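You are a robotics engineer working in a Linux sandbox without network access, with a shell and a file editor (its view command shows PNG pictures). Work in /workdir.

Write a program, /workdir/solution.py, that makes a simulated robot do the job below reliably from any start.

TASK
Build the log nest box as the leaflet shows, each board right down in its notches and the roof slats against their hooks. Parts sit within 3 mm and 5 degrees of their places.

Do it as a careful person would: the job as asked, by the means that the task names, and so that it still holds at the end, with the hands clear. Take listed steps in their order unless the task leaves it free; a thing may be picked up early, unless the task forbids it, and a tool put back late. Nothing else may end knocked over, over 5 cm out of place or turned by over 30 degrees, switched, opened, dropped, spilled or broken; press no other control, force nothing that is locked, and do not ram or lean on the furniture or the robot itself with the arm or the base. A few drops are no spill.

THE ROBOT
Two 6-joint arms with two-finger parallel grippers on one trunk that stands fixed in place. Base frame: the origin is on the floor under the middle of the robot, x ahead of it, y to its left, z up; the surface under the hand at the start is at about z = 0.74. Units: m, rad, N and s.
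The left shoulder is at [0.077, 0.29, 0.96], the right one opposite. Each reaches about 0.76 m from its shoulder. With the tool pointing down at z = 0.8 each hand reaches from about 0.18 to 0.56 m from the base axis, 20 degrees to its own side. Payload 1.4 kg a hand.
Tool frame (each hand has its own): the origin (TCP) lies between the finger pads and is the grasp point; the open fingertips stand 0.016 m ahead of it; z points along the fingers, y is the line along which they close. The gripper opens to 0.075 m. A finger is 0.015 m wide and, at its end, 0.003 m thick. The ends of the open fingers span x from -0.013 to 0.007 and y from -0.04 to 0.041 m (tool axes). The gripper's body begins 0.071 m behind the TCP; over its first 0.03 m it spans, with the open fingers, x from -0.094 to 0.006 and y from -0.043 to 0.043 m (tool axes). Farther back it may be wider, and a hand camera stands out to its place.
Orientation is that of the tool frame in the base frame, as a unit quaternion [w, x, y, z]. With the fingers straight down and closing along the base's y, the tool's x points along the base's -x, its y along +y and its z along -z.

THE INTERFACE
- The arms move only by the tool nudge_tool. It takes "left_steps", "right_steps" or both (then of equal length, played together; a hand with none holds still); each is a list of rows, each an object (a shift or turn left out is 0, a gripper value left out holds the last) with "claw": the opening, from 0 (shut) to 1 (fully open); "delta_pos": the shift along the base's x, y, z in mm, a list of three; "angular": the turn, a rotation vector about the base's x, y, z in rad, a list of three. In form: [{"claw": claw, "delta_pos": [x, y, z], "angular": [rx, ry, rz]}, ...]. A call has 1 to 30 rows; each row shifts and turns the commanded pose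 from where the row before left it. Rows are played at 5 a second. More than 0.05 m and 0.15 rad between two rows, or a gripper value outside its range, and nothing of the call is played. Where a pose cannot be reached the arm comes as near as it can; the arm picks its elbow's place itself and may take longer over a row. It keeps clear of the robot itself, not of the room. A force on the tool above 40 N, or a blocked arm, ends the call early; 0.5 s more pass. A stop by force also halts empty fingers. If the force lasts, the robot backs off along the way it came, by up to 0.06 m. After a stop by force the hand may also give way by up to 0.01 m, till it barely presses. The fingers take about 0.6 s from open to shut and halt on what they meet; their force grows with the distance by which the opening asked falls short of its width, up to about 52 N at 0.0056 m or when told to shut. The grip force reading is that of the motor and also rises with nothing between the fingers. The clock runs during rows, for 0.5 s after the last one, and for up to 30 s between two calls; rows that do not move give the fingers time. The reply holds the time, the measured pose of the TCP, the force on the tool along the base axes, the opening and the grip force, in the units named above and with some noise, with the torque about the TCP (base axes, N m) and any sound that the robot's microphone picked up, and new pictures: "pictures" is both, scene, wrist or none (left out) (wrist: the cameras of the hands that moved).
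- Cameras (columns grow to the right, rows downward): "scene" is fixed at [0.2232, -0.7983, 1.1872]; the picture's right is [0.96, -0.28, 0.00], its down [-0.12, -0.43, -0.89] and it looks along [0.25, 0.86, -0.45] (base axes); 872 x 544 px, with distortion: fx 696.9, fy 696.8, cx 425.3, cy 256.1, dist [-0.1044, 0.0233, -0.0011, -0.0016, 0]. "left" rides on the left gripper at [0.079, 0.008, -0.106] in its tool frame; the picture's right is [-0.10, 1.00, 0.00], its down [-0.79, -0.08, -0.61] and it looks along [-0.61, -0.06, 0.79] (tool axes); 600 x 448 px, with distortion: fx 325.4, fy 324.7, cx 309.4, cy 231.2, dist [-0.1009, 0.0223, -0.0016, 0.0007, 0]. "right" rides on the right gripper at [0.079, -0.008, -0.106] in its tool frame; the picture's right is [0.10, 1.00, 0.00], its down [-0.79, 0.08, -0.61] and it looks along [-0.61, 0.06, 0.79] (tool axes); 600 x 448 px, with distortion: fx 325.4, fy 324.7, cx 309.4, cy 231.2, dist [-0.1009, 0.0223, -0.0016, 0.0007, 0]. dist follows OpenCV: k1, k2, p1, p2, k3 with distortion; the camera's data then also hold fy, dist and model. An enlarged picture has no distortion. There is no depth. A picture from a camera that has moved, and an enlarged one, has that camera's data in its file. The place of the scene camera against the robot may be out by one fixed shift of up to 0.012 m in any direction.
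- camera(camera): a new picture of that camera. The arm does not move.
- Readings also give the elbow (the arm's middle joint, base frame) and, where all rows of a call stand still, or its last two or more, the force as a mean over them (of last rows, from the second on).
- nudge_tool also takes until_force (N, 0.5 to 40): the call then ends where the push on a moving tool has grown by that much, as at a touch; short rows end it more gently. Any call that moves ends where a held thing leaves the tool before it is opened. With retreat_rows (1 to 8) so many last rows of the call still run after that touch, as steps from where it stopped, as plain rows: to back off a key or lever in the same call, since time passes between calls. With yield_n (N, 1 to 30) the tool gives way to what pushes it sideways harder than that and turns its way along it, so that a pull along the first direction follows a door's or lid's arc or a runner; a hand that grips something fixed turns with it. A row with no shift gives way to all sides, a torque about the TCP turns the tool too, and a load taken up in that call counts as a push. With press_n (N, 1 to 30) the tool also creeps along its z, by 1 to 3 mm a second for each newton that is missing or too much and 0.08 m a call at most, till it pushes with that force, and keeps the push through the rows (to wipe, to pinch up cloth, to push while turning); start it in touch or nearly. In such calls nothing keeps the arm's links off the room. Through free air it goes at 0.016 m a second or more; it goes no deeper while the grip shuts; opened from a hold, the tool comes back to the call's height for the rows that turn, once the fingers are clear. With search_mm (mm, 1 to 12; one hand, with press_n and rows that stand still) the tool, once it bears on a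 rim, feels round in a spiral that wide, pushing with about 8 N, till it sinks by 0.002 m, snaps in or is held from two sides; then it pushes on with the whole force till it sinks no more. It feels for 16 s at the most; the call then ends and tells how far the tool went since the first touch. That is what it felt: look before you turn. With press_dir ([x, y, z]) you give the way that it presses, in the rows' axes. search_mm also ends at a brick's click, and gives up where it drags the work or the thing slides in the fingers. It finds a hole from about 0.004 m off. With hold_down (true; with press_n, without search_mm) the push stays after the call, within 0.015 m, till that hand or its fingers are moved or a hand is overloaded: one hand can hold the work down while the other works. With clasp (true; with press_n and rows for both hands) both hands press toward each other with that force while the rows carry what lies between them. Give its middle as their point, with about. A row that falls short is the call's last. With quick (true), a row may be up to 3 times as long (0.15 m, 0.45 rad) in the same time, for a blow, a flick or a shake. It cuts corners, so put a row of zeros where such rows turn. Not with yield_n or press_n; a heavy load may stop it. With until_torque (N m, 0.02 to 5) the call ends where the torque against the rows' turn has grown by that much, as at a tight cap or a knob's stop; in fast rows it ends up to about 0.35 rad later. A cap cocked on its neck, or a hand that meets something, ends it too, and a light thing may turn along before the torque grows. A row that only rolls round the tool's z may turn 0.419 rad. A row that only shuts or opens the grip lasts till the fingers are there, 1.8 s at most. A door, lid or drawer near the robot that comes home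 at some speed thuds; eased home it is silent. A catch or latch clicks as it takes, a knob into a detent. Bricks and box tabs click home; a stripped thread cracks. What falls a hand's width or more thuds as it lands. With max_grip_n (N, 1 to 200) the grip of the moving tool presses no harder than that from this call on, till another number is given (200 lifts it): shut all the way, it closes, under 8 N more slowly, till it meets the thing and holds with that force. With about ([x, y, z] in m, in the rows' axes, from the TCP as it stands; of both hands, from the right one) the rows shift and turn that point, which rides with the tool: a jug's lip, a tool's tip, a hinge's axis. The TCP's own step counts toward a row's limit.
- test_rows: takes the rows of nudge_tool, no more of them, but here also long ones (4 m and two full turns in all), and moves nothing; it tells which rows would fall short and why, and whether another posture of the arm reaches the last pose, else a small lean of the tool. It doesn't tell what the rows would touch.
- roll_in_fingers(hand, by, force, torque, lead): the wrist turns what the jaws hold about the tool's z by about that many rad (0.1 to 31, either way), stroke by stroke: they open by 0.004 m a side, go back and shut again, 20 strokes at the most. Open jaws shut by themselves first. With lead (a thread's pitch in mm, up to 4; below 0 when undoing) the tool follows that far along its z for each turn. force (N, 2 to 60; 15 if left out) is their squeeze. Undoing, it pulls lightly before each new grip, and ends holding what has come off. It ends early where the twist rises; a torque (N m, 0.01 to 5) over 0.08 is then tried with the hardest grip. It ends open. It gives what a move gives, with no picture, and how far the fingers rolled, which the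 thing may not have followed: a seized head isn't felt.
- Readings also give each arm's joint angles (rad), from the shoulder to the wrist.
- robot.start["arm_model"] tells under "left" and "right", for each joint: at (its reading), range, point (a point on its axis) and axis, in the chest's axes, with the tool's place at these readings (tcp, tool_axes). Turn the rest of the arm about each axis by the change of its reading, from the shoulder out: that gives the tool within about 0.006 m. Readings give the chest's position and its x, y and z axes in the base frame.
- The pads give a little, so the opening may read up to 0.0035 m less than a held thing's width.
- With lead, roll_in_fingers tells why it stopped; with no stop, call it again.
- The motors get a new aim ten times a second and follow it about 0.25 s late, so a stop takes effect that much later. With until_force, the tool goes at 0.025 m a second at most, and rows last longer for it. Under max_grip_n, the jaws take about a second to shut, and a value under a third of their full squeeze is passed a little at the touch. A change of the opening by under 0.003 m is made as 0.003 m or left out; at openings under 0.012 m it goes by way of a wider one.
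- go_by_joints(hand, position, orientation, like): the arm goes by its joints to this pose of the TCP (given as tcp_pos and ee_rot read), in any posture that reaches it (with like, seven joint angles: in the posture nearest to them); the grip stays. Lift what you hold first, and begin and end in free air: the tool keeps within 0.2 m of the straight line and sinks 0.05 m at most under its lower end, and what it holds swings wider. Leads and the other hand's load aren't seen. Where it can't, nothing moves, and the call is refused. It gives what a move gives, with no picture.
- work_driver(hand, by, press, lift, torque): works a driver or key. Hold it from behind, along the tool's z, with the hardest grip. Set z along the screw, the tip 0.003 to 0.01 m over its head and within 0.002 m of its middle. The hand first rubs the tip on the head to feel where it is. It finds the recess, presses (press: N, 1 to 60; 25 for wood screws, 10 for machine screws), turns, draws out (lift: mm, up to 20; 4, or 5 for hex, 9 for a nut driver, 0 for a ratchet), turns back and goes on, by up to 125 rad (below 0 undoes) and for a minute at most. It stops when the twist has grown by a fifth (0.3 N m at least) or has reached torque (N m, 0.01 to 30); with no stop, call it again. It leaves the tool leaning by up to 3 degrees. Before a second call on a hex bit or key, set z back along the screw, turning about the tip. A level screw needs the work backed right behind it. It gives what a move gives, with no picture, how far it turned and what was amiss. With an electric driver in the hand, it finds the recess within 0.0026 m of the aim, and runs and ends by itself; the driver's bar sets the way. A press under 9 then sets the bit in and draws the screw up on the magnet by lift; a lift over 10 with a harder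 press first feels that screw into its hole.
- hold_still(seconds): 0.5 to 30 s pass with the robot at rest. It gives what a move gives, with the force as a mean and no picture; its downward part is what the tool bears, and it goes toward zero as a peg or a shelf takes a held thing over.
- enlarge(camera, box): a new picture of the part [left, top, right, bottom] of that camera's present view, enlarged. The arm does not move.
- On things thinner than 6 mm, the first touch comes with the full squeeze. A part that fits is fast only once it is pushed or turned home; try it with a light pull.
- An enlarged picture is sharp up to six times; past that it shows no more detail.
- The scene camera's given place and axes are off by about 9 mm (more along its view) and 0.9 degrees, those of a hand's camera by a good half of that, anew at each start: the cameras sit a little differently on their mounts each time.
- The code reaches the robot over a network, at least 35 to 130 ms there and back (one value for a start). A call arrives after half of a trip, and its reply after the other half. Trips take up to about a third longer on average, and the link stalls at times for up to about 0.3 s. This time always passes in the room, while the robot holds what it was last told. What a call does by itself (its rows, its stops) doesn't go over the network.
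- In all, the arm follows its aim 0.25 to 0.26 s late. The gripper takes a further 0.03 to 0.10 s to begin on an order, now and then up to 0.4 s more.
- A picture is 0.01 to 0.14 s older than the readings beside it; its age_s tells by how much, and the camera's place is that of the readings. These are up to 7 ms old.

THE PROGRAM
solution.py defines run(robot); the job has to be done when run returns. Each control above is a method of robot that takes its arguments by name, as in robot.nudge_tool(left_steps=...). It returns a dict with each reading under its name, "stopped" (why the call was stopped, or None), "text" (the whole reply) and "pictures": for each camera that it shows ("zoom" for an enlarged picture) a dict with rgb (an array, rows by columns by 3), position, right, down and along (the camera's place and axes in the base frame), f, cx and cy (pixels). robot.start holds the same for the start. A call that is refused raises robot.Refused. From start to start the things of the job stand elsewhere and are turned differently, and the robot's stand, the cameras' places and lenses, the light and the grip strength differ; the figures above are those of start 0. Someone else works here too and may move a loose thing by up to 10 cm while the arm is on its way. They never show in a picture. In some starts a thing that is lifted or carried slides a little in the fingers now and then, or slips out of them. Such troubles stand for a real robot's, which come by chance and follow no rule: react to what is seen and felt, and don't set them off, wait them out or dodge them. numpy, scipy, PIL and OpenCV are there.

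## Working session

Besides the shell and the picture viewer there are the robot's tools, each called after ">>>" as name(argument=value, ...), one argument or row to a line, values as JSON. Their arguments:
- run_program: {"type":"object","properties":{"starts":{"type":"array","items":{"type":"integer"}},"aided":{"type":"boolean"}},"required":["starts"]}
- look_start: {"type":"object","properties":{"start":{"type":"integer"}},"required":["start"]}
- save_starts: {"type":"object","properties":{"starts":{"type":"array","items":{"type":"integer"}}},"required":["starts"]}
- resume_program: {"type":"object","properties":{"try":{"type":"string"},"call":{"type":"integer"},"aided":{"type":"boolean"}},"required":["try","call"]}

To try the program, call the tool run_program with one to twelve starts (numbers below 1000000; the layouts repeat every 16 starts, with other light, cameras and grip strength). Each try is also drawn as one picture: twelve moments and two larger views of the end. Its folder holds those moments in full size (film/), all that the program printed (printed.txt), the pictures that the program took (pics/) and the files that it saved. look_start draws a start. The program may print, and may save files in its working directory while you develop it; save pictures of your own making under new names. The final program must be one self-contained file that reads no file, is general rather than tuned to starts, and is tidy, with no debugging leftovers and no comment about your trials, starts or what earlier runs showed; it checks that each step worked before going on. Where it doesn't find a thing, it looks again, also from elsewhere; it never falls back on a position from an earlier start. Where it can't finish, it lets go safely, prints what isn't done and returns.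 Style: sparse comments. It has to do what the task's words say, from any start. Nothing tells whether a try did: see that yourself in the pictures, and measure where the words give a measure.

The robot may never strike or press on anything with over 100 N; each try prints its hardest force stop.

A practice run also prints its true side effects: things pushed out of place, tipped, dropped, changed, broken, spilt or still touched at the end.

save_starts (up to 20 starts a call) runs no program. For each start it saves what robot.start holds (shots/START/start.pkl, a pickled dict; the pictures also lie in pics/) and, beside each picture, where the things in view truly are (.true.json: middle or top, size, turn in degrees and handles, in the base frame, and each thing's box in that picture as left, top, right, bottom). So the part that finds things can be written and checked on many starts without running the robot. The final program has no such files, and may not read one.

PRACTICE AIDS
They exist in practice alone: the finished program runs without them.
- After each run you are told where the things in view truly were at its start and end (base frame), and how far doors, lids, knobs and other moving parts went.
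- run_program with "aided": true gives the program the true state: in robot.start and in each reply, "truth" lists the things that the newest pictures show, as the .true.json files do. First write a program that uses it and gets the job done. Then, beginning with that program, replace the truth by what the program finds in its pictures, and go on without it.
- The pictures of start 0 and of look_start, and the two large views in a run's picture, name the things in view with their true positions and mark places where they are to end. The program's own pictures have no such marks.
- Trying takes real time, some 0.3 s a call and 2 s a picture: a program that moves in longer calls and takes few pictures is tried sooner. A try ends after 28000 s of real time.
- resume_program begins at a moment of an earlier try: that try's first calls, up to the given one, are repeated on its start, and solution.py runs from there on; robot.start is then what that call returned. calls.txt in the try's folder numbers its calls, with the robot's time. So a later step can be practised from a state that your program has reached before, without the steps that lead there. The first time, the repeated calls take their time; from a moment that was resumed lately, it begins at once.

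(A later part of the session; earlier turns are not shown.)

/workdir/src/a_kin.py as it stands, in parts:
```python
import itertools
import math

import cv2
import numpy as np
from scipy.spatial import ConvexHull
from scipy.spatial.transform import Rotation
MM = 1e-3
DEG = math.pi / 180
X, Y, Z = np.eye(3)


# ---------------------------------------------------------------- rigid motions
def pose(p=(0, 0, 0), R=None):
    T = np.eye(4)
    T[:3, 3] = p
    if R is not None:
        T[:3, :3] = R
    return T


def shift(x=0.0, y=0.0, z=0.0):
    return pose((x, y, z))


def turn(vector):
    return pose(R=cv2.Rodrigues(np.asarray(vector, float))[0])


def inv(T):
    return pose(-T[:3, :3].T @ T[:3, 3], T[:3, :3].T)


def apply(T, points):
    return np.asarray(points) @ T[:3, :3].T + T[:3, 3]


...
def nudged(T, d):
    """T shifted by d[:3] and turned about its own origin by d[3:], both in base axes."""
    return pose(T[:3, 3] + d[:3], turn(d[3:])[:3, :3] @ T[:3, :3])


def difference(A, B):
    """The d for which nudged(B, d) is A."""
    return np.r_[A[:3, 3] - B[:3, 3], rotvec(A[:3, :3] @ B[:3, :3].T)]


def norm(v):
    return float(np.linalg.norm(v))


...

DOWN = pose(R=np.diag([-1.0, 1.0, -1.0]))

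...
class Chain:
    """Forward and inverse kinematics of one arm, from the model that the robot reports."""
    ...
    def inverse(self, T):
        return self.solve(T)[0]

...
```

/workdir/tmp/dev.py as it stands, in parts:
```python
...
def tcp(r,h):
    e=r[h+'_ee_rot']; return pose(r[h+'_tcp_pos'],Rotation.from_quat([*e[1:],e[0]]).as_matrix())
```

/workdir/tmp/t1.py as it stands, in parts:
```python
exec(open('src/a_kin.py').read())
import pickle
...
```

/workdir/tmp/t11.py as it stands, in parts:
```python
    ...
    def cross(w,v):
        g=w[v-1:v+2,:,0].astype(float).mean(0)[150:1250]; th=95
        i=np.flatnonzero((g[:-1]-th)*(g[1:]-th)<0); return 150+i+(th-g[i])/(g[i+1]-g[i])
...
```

View /workdir/tmp/a.png

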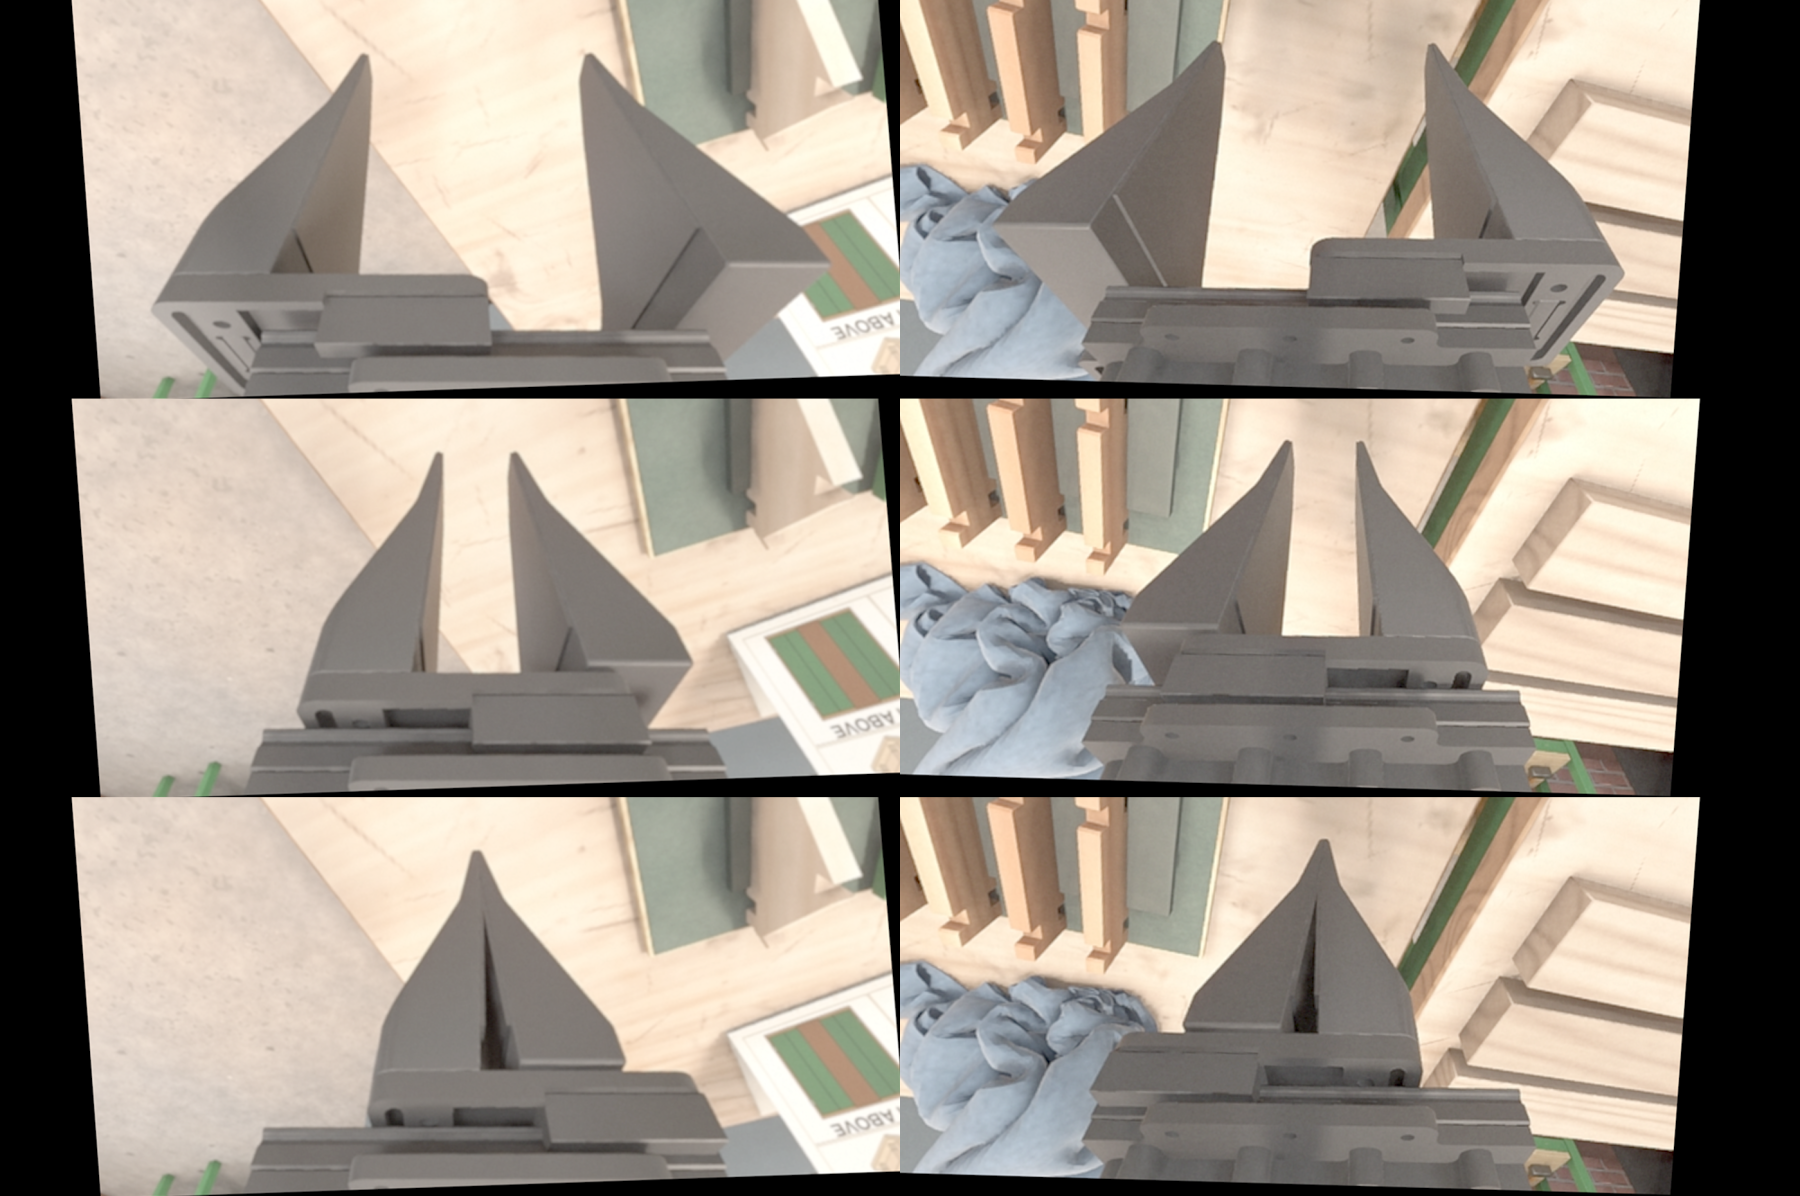

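```bash
cd /workdir && cat > tmp/t12.py <<'E'
exec(open('/workdir/tmp/dev.py').read())
s0=pickle.load(open('shots/0/start.pkl','rb'))
C={h:Chain(s0['arm_model'][h],s0['chest position']) for h in ('left','right')}
for run in ('005',):
  L=pickle.load(open(f'runs/{run}_start0/log.pkl','rb'))
  prev={}
  for l in L:
    if 'cmd' not in l: continue
    h=l['h'];c=C[h]
    q=np.array(l['r'][h+'_joint angles'])[c.JOINTS]; qc=c.inverse(l['cmd']); qr=c.inverse(tcp(l['r'],h))
    if h in prev: print(l['tag'],h[0],'move',np.round((qr-prev[h])*1000).astype(int),'cmd-q',np.round((qc-qr)*1000,1), 'F',l['r'][h+'_force'])
    prev[h]=qr
E
python3 tmp/t12.py
```

```text
move l move [ 1 -1  0 -2  1  2] cmd-q [-3.9  3.6 -0.2 -3.6 -4.5 -4.5] F [-1.4, -1.3, -0.3]
move l move [ 1  1 -2  1  0  1] cmd-q [-5.3  2.8  1.3 -4.4 -4.5 -6. ] F [-0.5, -0.1, -0.1]
move l move [ 0  0 -1  1  0  0] cmd-q [-4.9  2.5  2.2 -4.9 -4.5 -5.5] F [0.2, 1.3, 0.6]
move l move [0 0 0 0 0 0] cmd-q [-4.7  2.9  1.7 -4.8 -4.5 -5.4] F [0.4, 0.5, 0.3]
move l move [0 0 0 0 0 0] cmd-q [-4.5  2.6  2.1 -4.9 -4.5 -5.1] F [0.0, 0.4, 0.8]
move l move [ 0 -1  1 -1  0  0] cmd-q [-4.8  3.2  0.7 -4.2 -4.5 -5.4] F [-0.5, -0.8, -0.9]
move r move [ 1 -2  2 -4 -2 -1] cmd-q [ -0.6  13.2 -15.4   5.9   1.7  -1.2] F [-1.3, 0.4, -0.2]
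move r move [ 0  1 -1  0  0  2] cmd-q [ -0.3  12.6 -14.6   5.6   1.7  -2.9] F [-1.3, 1.3, 0.7]
move r move [ 0  0 -1  1  0  0] cmd-q [  0.2  12.3 -13.8   5.1   1.7  -2.4] F [-0.2, 1.2, -0.1]
move r move [0 0 0 0 0 0] cmd-q [  0.5  12.4 -13.9   5.1   1.7  -2.1] F [0.2, -0.2, 0.6]
move r move [0 0 0 0 0 0] cmd-q [  0.5  12.4 -13.9   5.1   1.7  -2.1] F [-0.6, 0.1, -0.2]
move r move [0 0 0 0 0 0] cmd-q [  0.5  12.4 -13.9   5.1   1.7  -2.1] F [0.5, -0.6, 0.7]
move r move [1262 -530  708 -456 -334 -602] cmd-q [ 9.7  5.  -5.   0.6 -2.6 -0.2] F [-2.3, -1.8, 0.6]
move r move [-861  -25 -195  494  332  642] cmd-q [-6.7  7.8 -9.   8.7  3.6  3.3] F [-3.5, 0.2, -1.0]
move l move [1487 -207  190 -140  -92 -242] cmd-q [ 6.1 -0.5  1.6  2.1  3.6 -4.7] F [-3.0, 3.6, -2.4]
move l move [-197  510 -633  423    2  993] cmd-q [  1.6  14.  -19.7  14.4  -0.8   9.5] F [-7.2, 5.7, -0.8]
move l move [ -15  -56  149 -227   77 -344] cmd-q [ 2.7 -8.8  3.5 -4.1  8.5 -3.2] F [4.3, -2.2, 0.1]
rand l move [  2  -6  -2 -15  12   4] cmd-q [ 3.5 -8.2 -5.6 -0.7  3.6  2.2] F [1.8, -1.3, -0.5]
rand l move [  2   0  12  20   2 -21] cmd-q [ 1.   3.3 -5.8  1.8  2.1  1.4] F [1.1, -1.8, -0.7]
rand l move [  0 -11  11 -22  -1  10] cmd-q [  6.7  -2.5 -12.4   6.1   4.5   3.9] F [3.4, -3.0, 0.0]
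rand l move [ -4   0 -17   0   3   8] cmd-q [ -2.2   6.8 -12.5   4.4  -3.   -1.7] F [-1.5, 1.2, 0.0]
rand l move [ 5  1  7 23 -3 -1] cmd-q [ 0.5  4.6  3.7  1.8  0.4 -0.3] F [-0.7, 0.3, 0.3]
rand l move [ 1 -2 -6 -7 -2 -5] cmd-q [  1.4   6.4 -11.1   2.3  -1.   -3. ] F [-5.0, 5.0, -0.2]
rand l move [-6 14  9 -7 -3 -2] cmd-q [ 2.6  4.5 -0.8  0.1  2.9 -1. ] F [-5.0, 3.3, -0.2]
rand l move [  4  -2 -10  14  -3   2] cmd-q [ 0.9 -6.6 -3.5 -0.6 -2.7  3.9] F [-1.4, 0.9, -0.9]
rand l move [-13   4   5 -11   5  -9] cmd-q [ 1.3  1.6  0.9 -5.4  7.5 -0.9] F [-0.8, -0.2, 0.6]
rand l move [ 5 -5 -2  8 -5  1] cmd-q [  2.4 -10.3  -5.6  -0.3  -2.7  -2.2] F [-0.3, 0.7, -2.3]
rand l move [  0   0 -15   2  -1   6] cmd-q [ 3.6 -8.9  0.6 -7.  -0.4  6.5] F [-5.3, 4.4, -1.1]
rand l move [ -4   0  11 -16   6  10] cmd-q [ 3.   8.5 -4.3 -2.7  1.5  2.3] F [-4.1, 3.7, -0.8]
rand l move [ 6  1  0  5 -1  2] cmd-q [ 3.2  7.5 -0.7 -0.2  1.9  2.3] F [-1.4, 0.3, 0.1]
rand l move [11 -1  4  0  1 -2] cmd-q [ 4.5 -3.1  1.6  1.4 -1.3 -1. ] F [5.5, -3.6, -0.5]
rand l move [ -8   1   2  14 -12  -3] cmd-q [-0.6  2.4 -1.3 -2.   0.5  1.1] F [0.2, -0.8, -0.6]
rand l move [ 8 -1 -8 -6 17  8] cmd-q [  4.    9.1 -10.5   1.9   4.1  -1.3] F [3.2, -1.6, -0.1]
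rand l move [-16   8  13   0  -9 -14] cmd-q [ 1.5  1.7 -2.2  1.1  0.7 -4.4] F [-2.4, 1.5, 0.5]
rand l move [ 12   1 -16  -1   3   8] cmd-q [ 5.  -0.7 -0.7 -4.7 -2.8  4.5] F [-4.4, 4.1, -0.9]
rand l move [-14   0  -1  -6   1 -14] cmd-q [  1.1  -5.3   8.5 -11.4   3.2  -3. ] F [-1.6, -0.3, -0.4]
rand l move [10  1  8 -4  0 -1] cmd-q [  8.8 -11.2   8.1  -6.4   5.9  -1.2] F [1.6, -1.4, 0.3]
rand l move [-4 -4  3  6 -9  0] cmd-q [ 3.1 -9.   5.5 -0.2  0.6  3.4] F [2.0, -2.3, -0.4]
rand l move [ 12  -4 -17  -2   6   6] cmd-q [ 4.2 -9.7  2.3 -4.3  2.5  4.7] F [-1.5, 2.2, -1.7]
rand l move [-1  0  0  5  2  1] cmd-q [ 3.3 -1.9  6.6 -6.7  6.   5.6] F [-2.2, 1.3, -0.5]
rand l move [ 4  1  7  0  5 -2] cmd-q [ 2.9 -7.6  5.6 -2.7  1.9 -3.7] F [-1.6, 0.4, -0.4]
rand l move [-9  3 -7  6 -5 12] cmd-q [-1.6  2.8  0.2 -3.4 -3.2  0.6] F [-6.6, 4.5, -0.3]
rand l move [-26  -6  -7  -5 -10  -3] cmd-q [ 1.7 -7.9 -3.4  1.3 -2.6  5.5] F [2.0, -1.5, 0.5]
rand l move [ 44  -4  20 -15   2  -1] cmd-q [  3.9 -15.4  15.8 -13.3   0.7  -7. ] F [1.2, 0.0, 0.3]
rand l move [-16  25   6   2  -1  15] cmd-q [-2.9  2.3  5.7 -2.6 -3.4 -0.2] F [-5.2, 4.0, 0.0]
rand l move [ 16 -13 -13  29  -3 -26] cmd-q [ 0.6 -7.7 -2.6  2.3  2.2 -8.6] F [-5.7, 5.2, -1.4]
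rand l move [-1  1 11  1 24 18] cmd-q [ 1.5  6.   2.7 -0.7  8.3  1.3] F [0.9, 0.0, 0.9]
rand l move [ -1  -4 -28  -6  -5 -22] cmd-q [  1.8 -18.3   4.2  -9.4   2.6  -5.4] F [-2.6, 1.9, -1.9]
rand l move [-22   5  24 -12 -21   9] cmd-q [ 0.3 10.   1.1 -2.1 -2.8  3.4] F [-4.1, 2.6, -0.1]
rand l move [  2 -22  16   2  -7   8] cmd-q [ 5.  -9.5  6.1 -4.7 -4.8  7.7] F [7.0, -4.0, -1.3]
rand l move [ 24   8 -26 -22  24 -21] cmd-q [ 3.4  7.  -1.4 -1.4  4.4  0.1] F [1.6, -0.4, 1.9]
rand l move [-13   8  19   0  -3  25] cmd-q [-4.1 -0.1 11.9 -7.6 -1.   2.6] F [0.1, -0.3, 0.2]
rand l move [-21  -4 -31  25 -18  -8] cmd-q [-3.1 -7.2 -1.7 -0.1 -4.1 -6.5] F [-5.6, 3.9, -0.6]
rand l move [ 27   2  37   6  28 -15] cmd-q [ 5.  -5.1  4.2 -4.5  9.1 -5. ] F [1.4, -1.3, -0.3]
rand l move [-35 -13   4  -6  -8   0] cmd-q [  0.4 -12.4  -1.6  -5.4  -3.5  -3. ] F [-0.6, 0.4, -0.3]
rand l move [ 25   2  -5 -13  -2  23] cmd-q [ 5.8 -1.5 -4.7 -1.4 -0.8  5.5] F [-1.2, 0.5, -1.1]
rand l move [-23   4 -24  13  -1  12] cmd-q [-0.3  7.9 -6.3  2.6 -0.6  3.6] F [-2.2, 1.6, -0.2]
dith1 l move [  9   7  27 -19   2 -20] cmd-q [  4.7   6.  -12.6   5.6   4.5   1.3] F [-1.9, 1.2, -0.7]
dith1 l move [ 13   3 -21  11  -6  -5] cmd-q [ 1.1  1.9 -6.1  1.4  1.7  1.2] F [-0.9, 1.0, 0.2]
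dith1 l move [ 7  0  7 -4 12 -5] cmd-q [ 0.4 -0.9 -4.4 -3.1 -0.2  1.5] F [-4.1, 3.4, -1.3]
dith1 l move [-8  1 -4  1 -1  5] cmd-q [ 2.5 -1.4  5.9 -5.8 -0.8 -0.5] F [0.2, 0.1, 0.0]
dith1 l move [ -3 -11   8 -14 -10  -5] cmd-q [-1.7  2.5 -7.3  4.2  1.2 -0.4] F [-4.3, 1.9, -0.2]
dith1 l move [ 8  7 -2 10  9 22] cmd-q [ -1.7   4.  -13.    6.    0.8  -3. ] F [-1.5, 1.4, -0.1]
dith1 l move [ 1 -5  4 12 -9 -7] cmd-q [-0.8  0.   0.2 -0.7  3.8 -0.3] F [-0.3, -0.2, -0.3]
dith1 l move [-2  2  0 -7  0 -2] cmd-q [ 2.3 -1.1 -2.1  0.4 -0.2  2.2] F [1.1, -0.6, -0.8]
dith1 l move [ -7  -3 -11 -11   2  -7] cmd-q [ 2.7 -5.4 -0.7 -1.1  1.   2.1] F [1.4, -0.6, 0.0]
dith1 l move [-2 -1  3 11  2 12] cmd-q [ 2.2  5.  -9.5  4.7  2.7 -2.1] F [0.3, -1.4, 0.6]
dith2 l move [  8   8 -17   8  -2  -5] cmd-q [ 3.8 -3.2  5.7 -7.6  2.2  2.7] F [-3.1, 3.4, -0.6]
hold l move [-1 -1  1 -2 -1  1] cmd-q [ 4.4 -2.4  5.2 -5.2  3.2  1.4] F [-0.2, -0.5, -0.8]
dith2 l move [-2  5 21 -9 -5 -8] cmd-q [-1.1 -3.2  3.5 -3.5  0.7  0.9] F [-2.0, 2.5, -0.9]
hold l move [ 0  0  0  0 -2  0] cmd-q [-0.6 -3.1  3.8 -3.2  2.5  1.4] F [-0.2, 0.1, 0.7]
dith2 l move [  1  -7  -4 -12  12  -5] cmd-q [ 2.9 -3.4 -0.5  4.3  1.3  4. ] F [1.5, -1.2, 0.9]
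hold l move [ 0  2 -3  4  1  0] cmd-q [ 2.6 -5.5  2.9  0.3  0.3  3.6] F [0.9, -0.9, 0.7]
dith2 l move [-8  6 -2 13  4  4] cmd-q [-0.8 -2.8  4.5 -5.6  0.2 -4.6] F [-0.7, -0.1, 0.6]
dith2 l move [  9  -8  -3   1 -13   1] cmd-q [ 0.1 -5.6 -0.5 -2.4  2.5 -0.6] F [-2.3, 1.5, 0.0]
dith2 l move [ -1  -4  10 -12  -8   6] cmd-q [ 5.9 -4.1 -3.6 -3.7  6.9  5. ] F [-5.3, 3.9, -0.9]
dith2 l move [ -1   5 -18  12   3  -1] cmd-q [ 4.2 -2.2  9.1 -5.3  1.2  3. ] F [-0.2, -0.5, 0.9]
dith2 l move [  1   3  16 -14   7  -1] cmd-q [ 2.  -3.1  0.8 -1.3 -0.6  1.4] F [-1.6, 0.2, -0.3]
dith2 l move [-8  5  8  2  4  2] cmd-q [ 3.7 -0.8 -0.8 -2.2  1.9  1.8] F [0.3, -0.9, -0.1]
dith2 l move [ -3 -11  -8  18  -2 -11] cmd-q [ 1.1 -3.   2.7 -5.6 -1.3  3.5] F [0.5, -0.7, 0.7]
```

```bash
cd /workdir && python3 - <<'E'
import re
s=open('src/a_kin.py').read()
s=s.replace("import itertools\nimport math\n","import functools\nimport itertools\nimport math\n")
s=s.replace('''X, Y, Z = np.eye(3)
''','''X, Y, Z = np.eye(3)
MAT = 0.75
''')
s=s.replace('''DOWN = pose(''','''def scatter(mm, degrees):
    """The covariance of a pose known to so many millimetres and degrees (one number or three each)."""
    return np.diag(np.r_[np.ones(3) * mm * MM, np.ones(3) * degrees * DEG] ** 2)


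def carry(lever):
    """Turns a small motion of a body at one point into its motion at another."""
    C = np.eye(6)
    C[:3, 3:] = np.cross(lever, np.eye(3))
    return C


def spun(T):
    return np.kron(np.eye(2), T[:3, :3])


DOWN = pose(''')
open('src/a_kin.py','w').write(s)
E
cat > src/b_shapes.py <<'E'


# ---------------------------------------------------------------- shapes of the parts and the hand (mm)

class Shape:
    """A union of convex pieces, the edges that a camera can see on it, and the ways in which it can lie."""

    def __init__(self, name, colour, pieces, edges=(), rests=(), count=1):
        self.name, self.count, self.tone = name, count, np.log(np.array(colour, float))
        self.edges = np.array(edges, float).reshape(-1, 2, 3) * MM
        hulls = [np.unique(np.round(ConvexHull(np.array(p, float) * MM).equations, 7), axis=0) for p in pieces]
        most = max(len(h) for h in hulls)
        self.planes = np.array([np.vstack([h] + [h[:1]] * (most - len(h))) for h in hulls])
        self.pieces = [np.array(p, float) * MM for p in pieces]
        self.corners = np.unique(np.vstack(self.pieces), axis=0)
        self.low, self.high = self.corners.min(0), self.corners.max(0)
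        rolls = [turn(X * a * DEG) for a in rests]
        self.rests = [shift(z=-apply(R, self.corners)[:, 2].min()) @ R for R in rolls]

    @functools.cached_property
    def skin(self):
        """Points all over the shape, about 12 mm apart."""
        lines = [np.linspace(a, b, int(norm(b - a) / 0.004) + 2)
                 for piece in self.pieces for a, b in itertools.combinations(piece, 2)]
        points = np.vstack([self.corners] + lines)
        first = np.unique(np.floor(points / 0.012), axis=0, return_index=True)[1]
        return points[np.union1d(first, np.arange(len(self.corners)))]

    def distance(self, points):
        """A lower bound of each point's distance from the shape; negative inside."""
        return (np.einsum("pkj,nj->npk", self.planes[..., :3], points) + self.planes[..., 3]).max(2).min(1)


def extrude(profile, axis, a, b):
    return [np.insert(np.array(p, float), axis, w) for w in (a, b) for p in profile]


def outline(profile, axis, a, b):
    v, n = extrude(profile, axis, a, b), len(profile)
    return [(v[k + i], v[k + (i + 1) % n]) for k in (0, n) for i in range(n)] + [(v[i], v[n + i]) for i in range(n)]


def rect(u0, u1, v0, v1):
    return [(u0, v0), (u1, v0), (u1, v1), (u0, v1)]


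def mirrored(half):
    return half + [(-u, v) for u, v in reversed(half)]


def notch(z, inward):
    """The profile of one notch in an edge at height z, from the middle of the board outward."""
    return [(44, z), (45.5, z + 1.5 * inward), (45.5, z + 10 * inward),
            (58.5, z + 10 * inward), (58.5, z + 1.5 * inward), (60, z)]


def log_pieces(z0, z1, web0, web1, y):
    spans = [(-45.5, 45.5, z0, z1), (58.5, 72, z0, z1), (-72, -58.5, z0, z1), (-72, 72, web0, web1)]
    return [extrude(rect(*s), 1, y - 6, y + 6) for s in spans]


def make_board():
    h = 19.8
    profile = mirrored(notch(-h, 1) + [(72, -h), (72, h)] + notch(h, -1)[::-1])
    pieces = log_pieces(-h, h, 10 - h, h - 10, 0)
    return Shape("wall board", (235, 160, 108), pieces, outline(profile, 1, -6, 6), (0, 90), 10)


def make_floor():
    plate, sill = rect(-81.7, 81.7, -81.7, 81.7), mirrored([(72, 15), (72, 35)] + notch(35, -1)[::-1])
    pieces, edges = [extrude(plate, 2, 0, 15)], outline(plate, 2, 0, 15)
    for y in (-52, 52):
        pieces += log_pieces(15, 35, 15, 25, y)
        edges += outline(sill, 1, y - 6, y + 6)
    return Shape("floor", (210, 160, 102), pieces, edges, (0,))


def make_gable():
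    hook = [(72, 8), (74.2, 8), (80.5, 20.5), (76.6, 23.4), (72, 17)]
    profile = mirrored(notch(0, 1) + [(72, 0)] + hook + [(6.5, 62.8), (6.5, 52.8)])
    halves = [[(6.5, 10), (72, 10), (72, 17), (6.5, 62.8)], hook, rect(58.5, 72, 0, 10)]
    flats = halves + [[(-u, v) for u, v in p] for p in halves] + [rect(-45.5, 45.5, 0, 10), rect(-6.5, 6.5, 10, 52.8)]
    return Shape("gable", (232, 205, 175), [extrude(p, 1, -6, 6) for p in flats], outline(profile, 1, -6, 6), (0, 90), 2)


def make_slat():
    plate, batten = rect(-76, 76, -19, 19), rect(-44, 44, -10, 10)
    pieces = [extrude(plate, 2, 0, 10), extrude(batten, 2, -4, 0)]
    return Shape("roof slat", (88, 145, 88), pieces, outline(plate, 2, 0, 10), (0,), 4)


def make_ridge():
    cap, keel = [(-21, 22), (21, 22), (21, 30), (0, 37), (-21, 30)], rect(-6, 6, 0, 22)
    pieces = [extrude(cap, 0, -78, 78), extrude(keel, 0, -72, 72)]
    return Shape("ridge", (150, 98, 72), pieces, outline(cap, 0, -78, 78) + outline(keel, 0, -72, 72), (0,))


@functools.lru_cache(None)
def make_hand(gap):
    """The gripper in its tool frame, open by gap. A finger's sections are (z, back, inner face, outer face)."""
    sections = [(16, 0, 0, 2), (-11, -24.5, 0.6, 7), (-51, -62, 2.3, 23.5), (-62, -72, 2.8, 24.5)]
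    pieces, edges = [], []
    for side in (-1, 1):
        rings = [[(x, side * (gap / 2 + y), z) for x, y in rect(back, 6.5, inner, outer)]
                 for z, back, inner, outer in sections]
        pieces += [a + b for a, b in zip(rings, rings[1:])]
        edges += [(a[k], b[k]) for a, b in zip(rings, rings[1:3]) for k in range(3)] + [rings[0][1:3]]
    wide = max(gap / 2 + 25, 45)
    pieces += [extrude(rect(-94, 6.5, -wide, wide), 2, -100, -62), extrude(rect(-85, 0, -40, 40), 2, -210, -100),
               extrude(rect(52, 108, -30, 30), 2, -145, -92)]
    return Shape("hand", (58, 56, 55), pieces, edges)


BOARD, FLOOR, GABLE, SLAT, RIDGE = KIT = make_board(), make_floor(), make_gable(), make_slat(), make_ridge()


class Body:
    """A shape at a pose, perhaps riding on a parent."""

    def __init__(self, shape, T, parent=None):
        self.shape, self.T, self.parent = shape, T, parent
        self.local = inv(parent.T) @ T if parent else T

    def levers(self):
        return spun(self.parent.T) if self.parent else np.eye(6)

    def correct(self, d):
        self.local = nudged(self.local, d)

    def refresh(self):
        self.T = self.parent.T @ self.local if self.parent else self.local
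E
cat > src/c_vision.py <<'E'


# ---------------------------------------------------------------- pictures and edge fitting

def camera_pose(picture):
    u, _, v = np.linalg.svd(np.array([picture["right"], picture["down"], picture["along"]]).T)
    return pose(picture["position"], u @ v)


class View:
    """An undistorted picture from a camera, with the hand that stands in its way."""

    def __init__(self, picture, camera, hand=None):
        self.rgb, self.camera, self.hand = picture["rgb"], camera, hand
        self.f, self.centre = picture["f"], np.array([picture["cx"], picture["cy"]])
        self.size = np.array(self.rgb.shape[1::-1])
        self.tone = np.log(cv2.GaussianBlur(self.rgb.astype(np.float32), (0, 0), 0.8) + 20)

    @property
    def eye(self):
        return self.camera.T[:3, 3]

    @property
    def riders(self):
        return [Body(self.hand, self.camera.T @ inv(self.camera.local))] if self.hand else []

    def project(self, points):
        c = (points - self.eye) @ self.camera.T[:3, :3]
        return c[..., :2] / np.maximum(c[..., 2:], 1e-3) * self.f + self.centre, c[..., 2]

    def rays(self, pixels):
        c = np.concatenate([(pixels - self.centre) / self.f, np.ones(pixels.shape[:-1] + (1,))], -1)
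        return c @ self.camera.T[:3, :3].T

    def inside(self, pixels, margin=2):
        return np.all((pixels >= margin) & (pixels <= self.size - 1 - margin), -1)

    def lookup(self, pixels):
        p = pixels.astype(np.float32)
        return cv2.remap(self.tone, p[..., 0], p[..., 1], cv2.INTER_LINEAR, borderMode=cv2.BORDER_REPLICATE)

    @functools.cached_property
    def edge_maps(self):
        """Half-size maps of edges in brightness and in hue, one for each of twelve directions."""
        small = cv2.resize(self.tone, None, fx=0.5, fy=0.5, interpolation=cv2.INTER_AREA)
        small, maps = cv2.GaussianBlur(small, (0, 0), 0.5), []
        for plane in (small.mean(2), 2 * (small[..., 0] - small[..., 1])):
            gx, gy = (cv2.Sobel(plane, cv2.CV_32F, *d, scale=0.125) for d in ((1, 0), (0, 1)))
            size = np.hypot(gx, gy) + 1e-6
            for a in np.arange(12) * 30 * DEG:
                facing = np.clip((gx * math.cos(a) + gy * math.sin(a)) / size, 0, 1) ** 6
                maps.append(cv2.GaussianBlur(facing * size / (size + 0.06), (0, 0), 0.8))
        maps = np.array(maps)
        maps[:, [0, -1]] = maps[:, :, [0, -1]] = 0
        return maps

    @functools.cached_property
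    def segments(self):
        """Straight edges in the picture, longest first."""
        planes = (self.tone.mean(2) - 3) * 95, (self.tone[..., 0] - self.tone[..., 1]) * 200 + 110
        found = [cv2.createLineSegmentDetector().detect(p.clip(0, 255).astype(np.uint8))[0] for p in planes]
        ends = np.vstack([np.zeros((0, 1, 4))] + [f for f in found if f is not None]).reshape(-1, 2, 2)
        length = np.linalg.norm(ends[:, 1] - ends[:, 0], axis=1)
        order = np.argsort(-length)
        return ends[order[length[order] > 22]]


def cast(origin, rays, bodies):
    """For each ray: the depth of the first hit, the body's index (or -1) and the face's normal."""
    depth, index, normal = np.full(len(rays), np.inf), np.full(len(rays), -1), np.tile(Z, (len(rays), 1))
    for k, body in enumerate(bodies):
        shape, R = body.shape, body.T[:3, :3]
        o, d = (origin - body.T[:3, 3]) @ R, rays @ R + 1e-12
        a, b = (shape.low - o) / d, (shape.high - o) / d
        near, far = np.minimum(a, b).max(1), np.maximum(a, b).min(1)
        some = np.flatnonzero((near < far) & (far > 0) & (near < depth))
        if not len(some):
            continue
        slope = (d[some] @ shape.planes[..., :3].reshape(-1, 3).T).reshape(len(some), *shape.planes.shape[:2]) + 1e-15
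        t = -(shape.planes[..., :3] @ o + shape.planes[..., 3]) / slope
        entry = np.where(slope < 0, t, -np.inf)
        first = entry.max(2)
        first[(first > np.where(slope > 0, t, np.inf).min(2)) | (first < 0)] = np.inf
        piece, rows = first.argmin(1), np.arange(len(some))
        hit = first[rows, piece] < depth[some]
        face = entry[rows, piece].argmax(1)
        depth[some[hit]], index[some[hit]] = first[rows, piece][hit], k
        normal[some[hit]] = shape.planes[piece[hit], face[hit], :3] @ R.T
    return depth, index, normal


MAT_TONE = np.log([85.0, 100.0, 85.0])


def expected_tone(index, normal, bodies):
    tones = np.array([b.shape.tone for b in bodies] + [MAT_TONE])[index]
    return np.log(np.exp(tones) * (0.6 + 0.4 * np.clip(normal[:, 2:], -0.5, 1)) + 20)


class Edges:
    """Points on the edges of some bodies that one view should show, each with the contrast to expect."""

    def __init__(self, view, targets, others=(), spacing=6.0):
        riders = view.riders
        bodies = targets + [b for b in others if b not in targets] + riders
        self.view, self.targets = view, targets
        owner, local, tangent = [], [], []
        for k, body in enumerate(targets):
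            ends = body.shape.edges
            px, depth = view.project(apply(body.T, ends))
            counts = np.minimum(np.linalg.norm(px[:, 1] - px[:, 0], axis=1) / spacing + 0.4, 70).astype(int)
            counts[depth.min(1) < 0.01] = 0
            which = np.repeat(np.arange(len(ends)), counts)
            along = (np.arange(len(which)) - np.repeat(np.cumsum(counts) - counts, counts) + 0.5) / counts[which]
            step = ends[which, 1] - ends[which, 0]
            owner.append(np.full(len(which), k))
            local.append(ends[which, 0] + along[:, None] * step)
            tangent.append(step / np.linalg.norm(step, axis=1, keepdims=True) @ body.T[:3, :3].T)
        self.owner, self.local, tangent = np.concatenate(owner), np.vstack(local), np.vstack(tangent)
        points = self.points()
        px, depth = view.project(points)
        along = view.project(points + tangent * 1e-4)[0] - px
        self.normal = along[:, ::-1] * [1, -1] / (np.linalg.norm(along, axis=1, keepdims=True) + 1e-12)
        keep = view.inside(px, 4)
        keep[keep] = cast(view.eye, view.rays(px[keep]), bodies)[0] > depth[keep] - 0.6 * MM
        self.keep(keep)
        px, n = px[keep], keep.sum()
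        offsets = np.array([-3.0, -0.6, 0.6, 3.0])[:, None, None]
        _, index, facing = cast(view.eye, view.rays(px + offsets * self.normal).reshape(-1, 3), bodies)
        tone, index = expected_tone(index, facing, bodies).reshape(4, n, 3), index.reshape(4, n)
        self.contrast = tone[2] - tone[1]
        self.open = (index[1] < 0) != (index[2] < 0)
        clutter = np.maximum(np.linalg.norm(tone[0] - tone[1], axis=1), np.linalg.norm(tone[3] - tone[2], axis=1))
        size = np.linalg.norm(self.contrast, axis=1)
        self.weight = np.clip(size / 0.5, 0, 1) * np.where(clutter > 0.15, 0.4, 1.0)
        self.keep((size > 0.1) & np.all(index < len(bodies) - len(riders), 0))

    def keep(self, mask):
        for name in ("owner", "local", "normal", "contrast", "open", "weight"):
            if hasattr(self, name):
                setattr(self, name, getattr(self, name)[mask])

    def points(self):
        T = np.array([b.T for b in self.targets])[self.owner]
        return np.einsum("nij,nj->ni", T[:, :3, :3], self.local) + T[:, :3, 3]

    def match(self, reach):
        """Finds up to three candidate places for each point along its normal, with their strengths."""
        self.found = self.strength = np.zeros((0, 3))
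        if not len(self.owner):
            return
        px = self.view.project(self.points())[0]
        offsets = np.arange(-reach - 1, reach + 1.01, 0.5)
        line = px[:, None] + offsets[None, :, None] * self.normal[:, None]
        side = 1.5 * (self.normal[:, ::-1] * [1, -1])[:, None]
        colour = np.exp(sum(self.view.lookup(line + k * side) for k in (-1, 0, 1)) / 3)
        slope = (colour[:, 4:] - colour[:, :-4]) / colour.mean(1, keepdims=True)
        unit = self.contrast / np.linalg.norm(self.contrast, axis=1, keepdims=True)
        unsigned = np.where(self.open, 0.6, 0.15)[:, None] * np.linalg.norm(slope, axis=2)
        s = np.maximum(np.einsum("nkc,nc->nk", slope, unit), unsigned)
        peak = np.where((s[:, 1:-1] > s[:, :-2]) & (s[:, 1:-1] >= s[:, 2:]), s[:, 1:-1], 0)
        best = np.argsort(-peak, axis=1)[:, :3]
        a, b, c = (np.take_along_axis(s, best + k, 1) for k in range(3))
        fine = np.clip(0.5 * (a - c) / np.minimum(a - 2 * b + c, -1e-9), -0.5, 0.5)
        self.found = np.sum(px * self.normal, 1)[:, None] + offsets[best + 3] + 0.5 * fine
        strength = np.take_along_axis(peak, best, 1)
        self.strength = np.clip((strength - 0.03) / 0.12, 0, 1) * np.sqrt(strength / (strength[:, :1] + 1e-9))

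    def residuals(self, scale):
        """The miss in pixels of the likeliest candidate of each point, and how much to believe it."""
        miss = self.found - np.sum(self.view.project(self.points())[0] * self.normal, 1)[:, None]
        belief = self.strength / (1 + (miss / scale) ** 2) ** 2
        pick = belief.argmax(1)[:, None]
        return np.take_along_axis(miss, pick, 1)[:, 0], np.take_along_axis(belief, pick, 1)[:, 0]

    def gradients(self):
        """The points, and how each one's pixel moves along its normal as it moves in the room."""
        points, R = self.points(), self.view.camera.T[:3, :3]
        c = (points - self.view.eye) @ R
        g = np.c_[self.normal, -np.sum(self.normal * c[:, :2], 1) / c[:, 2]] * self.view.f / c[:, 2:]
        return points, g @ R.T

    def scores(self, points):
        """For each row of trial places (one for every point), how much like these edges the picture is there."""
        w, h = self.view.size // 2
        parts = np.c_[self.contrast.mean(1), 2 * (self.contrast[:, 0] - self.contrast[:, 1])]
        channel = np.abs(parts).argmax(1)
        toward = self.normal * np.sign(parts[np.arange(len(parts)), channel])[:, None]
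        layer = channel * 12 + np.round(np.arctan2(toward[:, 1], toward[:, 0]) / (30 * DEG)).astype(int) % 12
        at = (self.view.project(points)[0].clip(-9, 9999) * 0.5 + 0.25).astype(np.int32)
        seen = self.view.edge_maps[layer, at[..., 1].clip(0, h - 1), at[..., 0].clip(0, w - 1)]
        return seen @ self.weight / (self.weight.sum() + 3)

    def tally(self):
        """For each body: how much edge should show, and how much of it does."""
        self.match(3)
        n = len(self.targets)
        return np.bincount(self.owner, self.weight, n), np.bincount(self.owner, self.residuals(1.5)[1] * self.weight, n)

    def agreement(self):
        due, shown = self.tally()
        return shown.sum() / (due.sum() + 3)


def solve(view, bodies, others, means, covariance, stages=((8, 3.0), (4, 1.5), (3, 1.0))):
    """Moves the camera and the bodies to fit the picture, given their joint prior. Returns the new covariance."""
    things, information = [view.camera] + bodies, np.linalg.inv(covariance)
    for reach, scale in stages:
        edges = Edges(view, bodies, others)
        edges.match(reach)
        rows = np.arange(len(edges.owner))
        for step in range(5):
            miss, belief = edges.residuals(scale * max(1.0, 2.0 - 0.5 * step))
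            points, slope = edges.gradients()
            origins = np.array([b.T[:3, 3] for b in bodies])[edges.owner]
            J = np.zeros((len(rows), len(things), 6))
            J[:, 0] = -np.c_[slope, np.cross(points - view.eye, slope)]
            J[rows, edges.owner + 1] = np.c_[slope, np.cross(points - origins, slope)]
            J, w = J.reshape(len(rows), 6 * len(things)), belief * edges.weight / (1.5 * scale) ** 2
            H = information + J.T @ (J * w[:, None])
            pull = information @ np.concatenate([difference(T, t.T) for T, t in zip(means, things)])
            for thing, d in zip(things, np.linalg.solve(H, pull + J.T @ (miss * w)).reshape(-1, 6)):
                thing.T = nudged(thing.T, d)
    return np.linalg.inv(H)


def likeliest_motion(edges, T, covariance, samples=3000):
    """Tries motions of all the edges about T, drawn from a covariance, and returns the best as a transform."""
    edges.keep(np.arange(len(edges.owner)) % (len(edges.owner) // 160 + 1) == 0)
    levers, random = edges.points() - T[:3, 3], np.random.default_rng(0)
    root, best = np.linalg.cholesky(covariance), np.zeros((1, 6))
    for width in (1.3, 0.4, 0.15):
        z = np.vstack([best, best[np.arange(samples) % len(best)] + width * random.standard_normal((samples, 6))])
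        d = z @ root.T
        moved = levers @ Rotation.from_rotvec(d[:, 3:]).as_matrix().transpose(0, 2, 1) + d[:, None, :3] + T[:3, 3]
        best = z[np.argsort(0.002 * (z * z).sum(1) - edges.scores(moved))[:10]]
    return nudged(T, root @ best[0]) @ inv(T)


def resting_guesses(view, segment, shape, rest, height):
    """Poses of a resting shape that lay one of its long upper edges on a straight edge in the picture."""
    rays = view.rays(segment)
    n = np.cross(*rays)
    ends = apply(shift(z=height) @ rest, shape.edges)
    long = np.linalg.norm(ends[:, 1] - ends[:, 0], axis=1) > 0.07
    upper = ends[:, :, 2].max(1) > height + 0.011
    seen = set()
    for a, b in ends[long & upper]:
        u, middle = b - a, (a + b) / 2
        ray = rays.mean(0)
        on = view.eye + ray * (middle[2] - view.eye[2]) / ray[2]
        ratio = -n[2] * u[2] / (norm(n[:2]) * norm(u[:2]) + 1e-12)
        if abs(ratio) > 1 or ray[2] > -0.15:
            continue
        for sign in (1, -1):
            yaw = math.atan2(n[1], n[0]) - math.atan2(u[1], u[0]) + sign * math.acos(ratio)
            T = turn(Z * yaw)
            T = pose(on - apply(T, middle)) @ T @ shift(z=height) @ rest
            key = tuple(np.round(np.r_[T[:3, 3], np.sort(apply(T, shape.corners)[:, 0])[:8]], 4))
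            if key not in seen:
                seen.add(key)
                yield T, np.cross(n, Z) / norm(n[:2])
E
cat > src/d_belief.py <<'E'


# ---------------------------------------------------------------- what is known, and how well

class Belief:
    """A Kalman filter over the arms' errors and the poses of cameras and parts. Parents come before their riders."""

    def __init__(self):
        self.sizes, self.P = {}, np.zeros((0, 0))

    def block(self, thing):
        start = sum(self.sizes[t] for t in itertools.takewhile(lambda t: t is not thing, self.sizes))
        return slice(start, start + self.sizes[thing])

    def add(self, thing, covariance):
        self.sizes[thing], self.P = len(covariance), block_diag(self.P, covariance)
        return thing

    def drop(self, thing):
        block = self.block(thing)
        self.P = np.delete(np.delete(self.P, block, 0), block, 1)
        del self.sizes[thing]

    def blur(self, thing, covariance, keep=1.0):
        block = self.block(thing)
        self.P[block] *= np.reshape(keep, (-1, 1))
        self.P[:, block] *= keep
        self.P[block, block] += covariance

    def refresh(self):
        for thing in self.sizes:
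            thing.refresh()

    def jacobian(self, thing):
        J = np.zeros((6, len(self.P)))
        J[:, self.block(thing)] = thing.levers()
        return J + carry(thing.T[:3, 3] - thing.parent.T[:3, 3]) @ self.jacobian(thing.parent) if thing.parent else J

    def between(self, thing, other):
        """The covariance of one thing's pose as seen from another."""
        J = self.jacobian(thing) - carry(thing.T[:3, 3] - other.T[:3, 3]) @ self.jacobian(other)
        return J @ self.P @ J.T

    def prior(self, things):
        """The things' joint prior, as poses, covariance and the gain that leads back to the state."""
        found = [t.T for t in things]
        self.refresh()
        means, J = [t.T for t in things], np.vstack([self.jacobian(t) for t in things])
        for thing, T in zip(things, found):
            thing.T = T
        S = J @ self.P @ J.T
        return means, S, np.linalg.solve(S, J @ self.P).T

    def absorb(self, things, covariance):
        """Takes in the poses that the things have been fitted to, and their covariance."""
        means, S, gain = self.prior(things)
        step = gain @ np.concatenate([difference(t.T, T) for t, T in zip(things, means)])
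        self.P -= gain @ (S - covariance) @ gain.T
        self.P = (self.P + self.P.T) / 2
        for thing in self.sizes:
            thing.correct(step[self.block(thing)])
        self.refresh()
E
sed -i 's/^from scipy.spatial import ConvexHull/from scipy.linalg import block_diag\nfrom scipy.spatial import ConvexHull/' src/a_kin.py
python3 -c "
exec(open('/workdir/tmp/dev.py').read())
l=np.array([1.,2,3]);w=np.array([.1,.2,-.1]);print(carry(l)[:3,3:]@w,np.cross(w,l))
print([len(s.skin) for s in KIT],len(make_hand(40).skin))"
```

```text
[ 0.8 -0.4  0. ] [ 0.8 -0.4  0. ]
[112, 256, 120, 68, 160] 742
```

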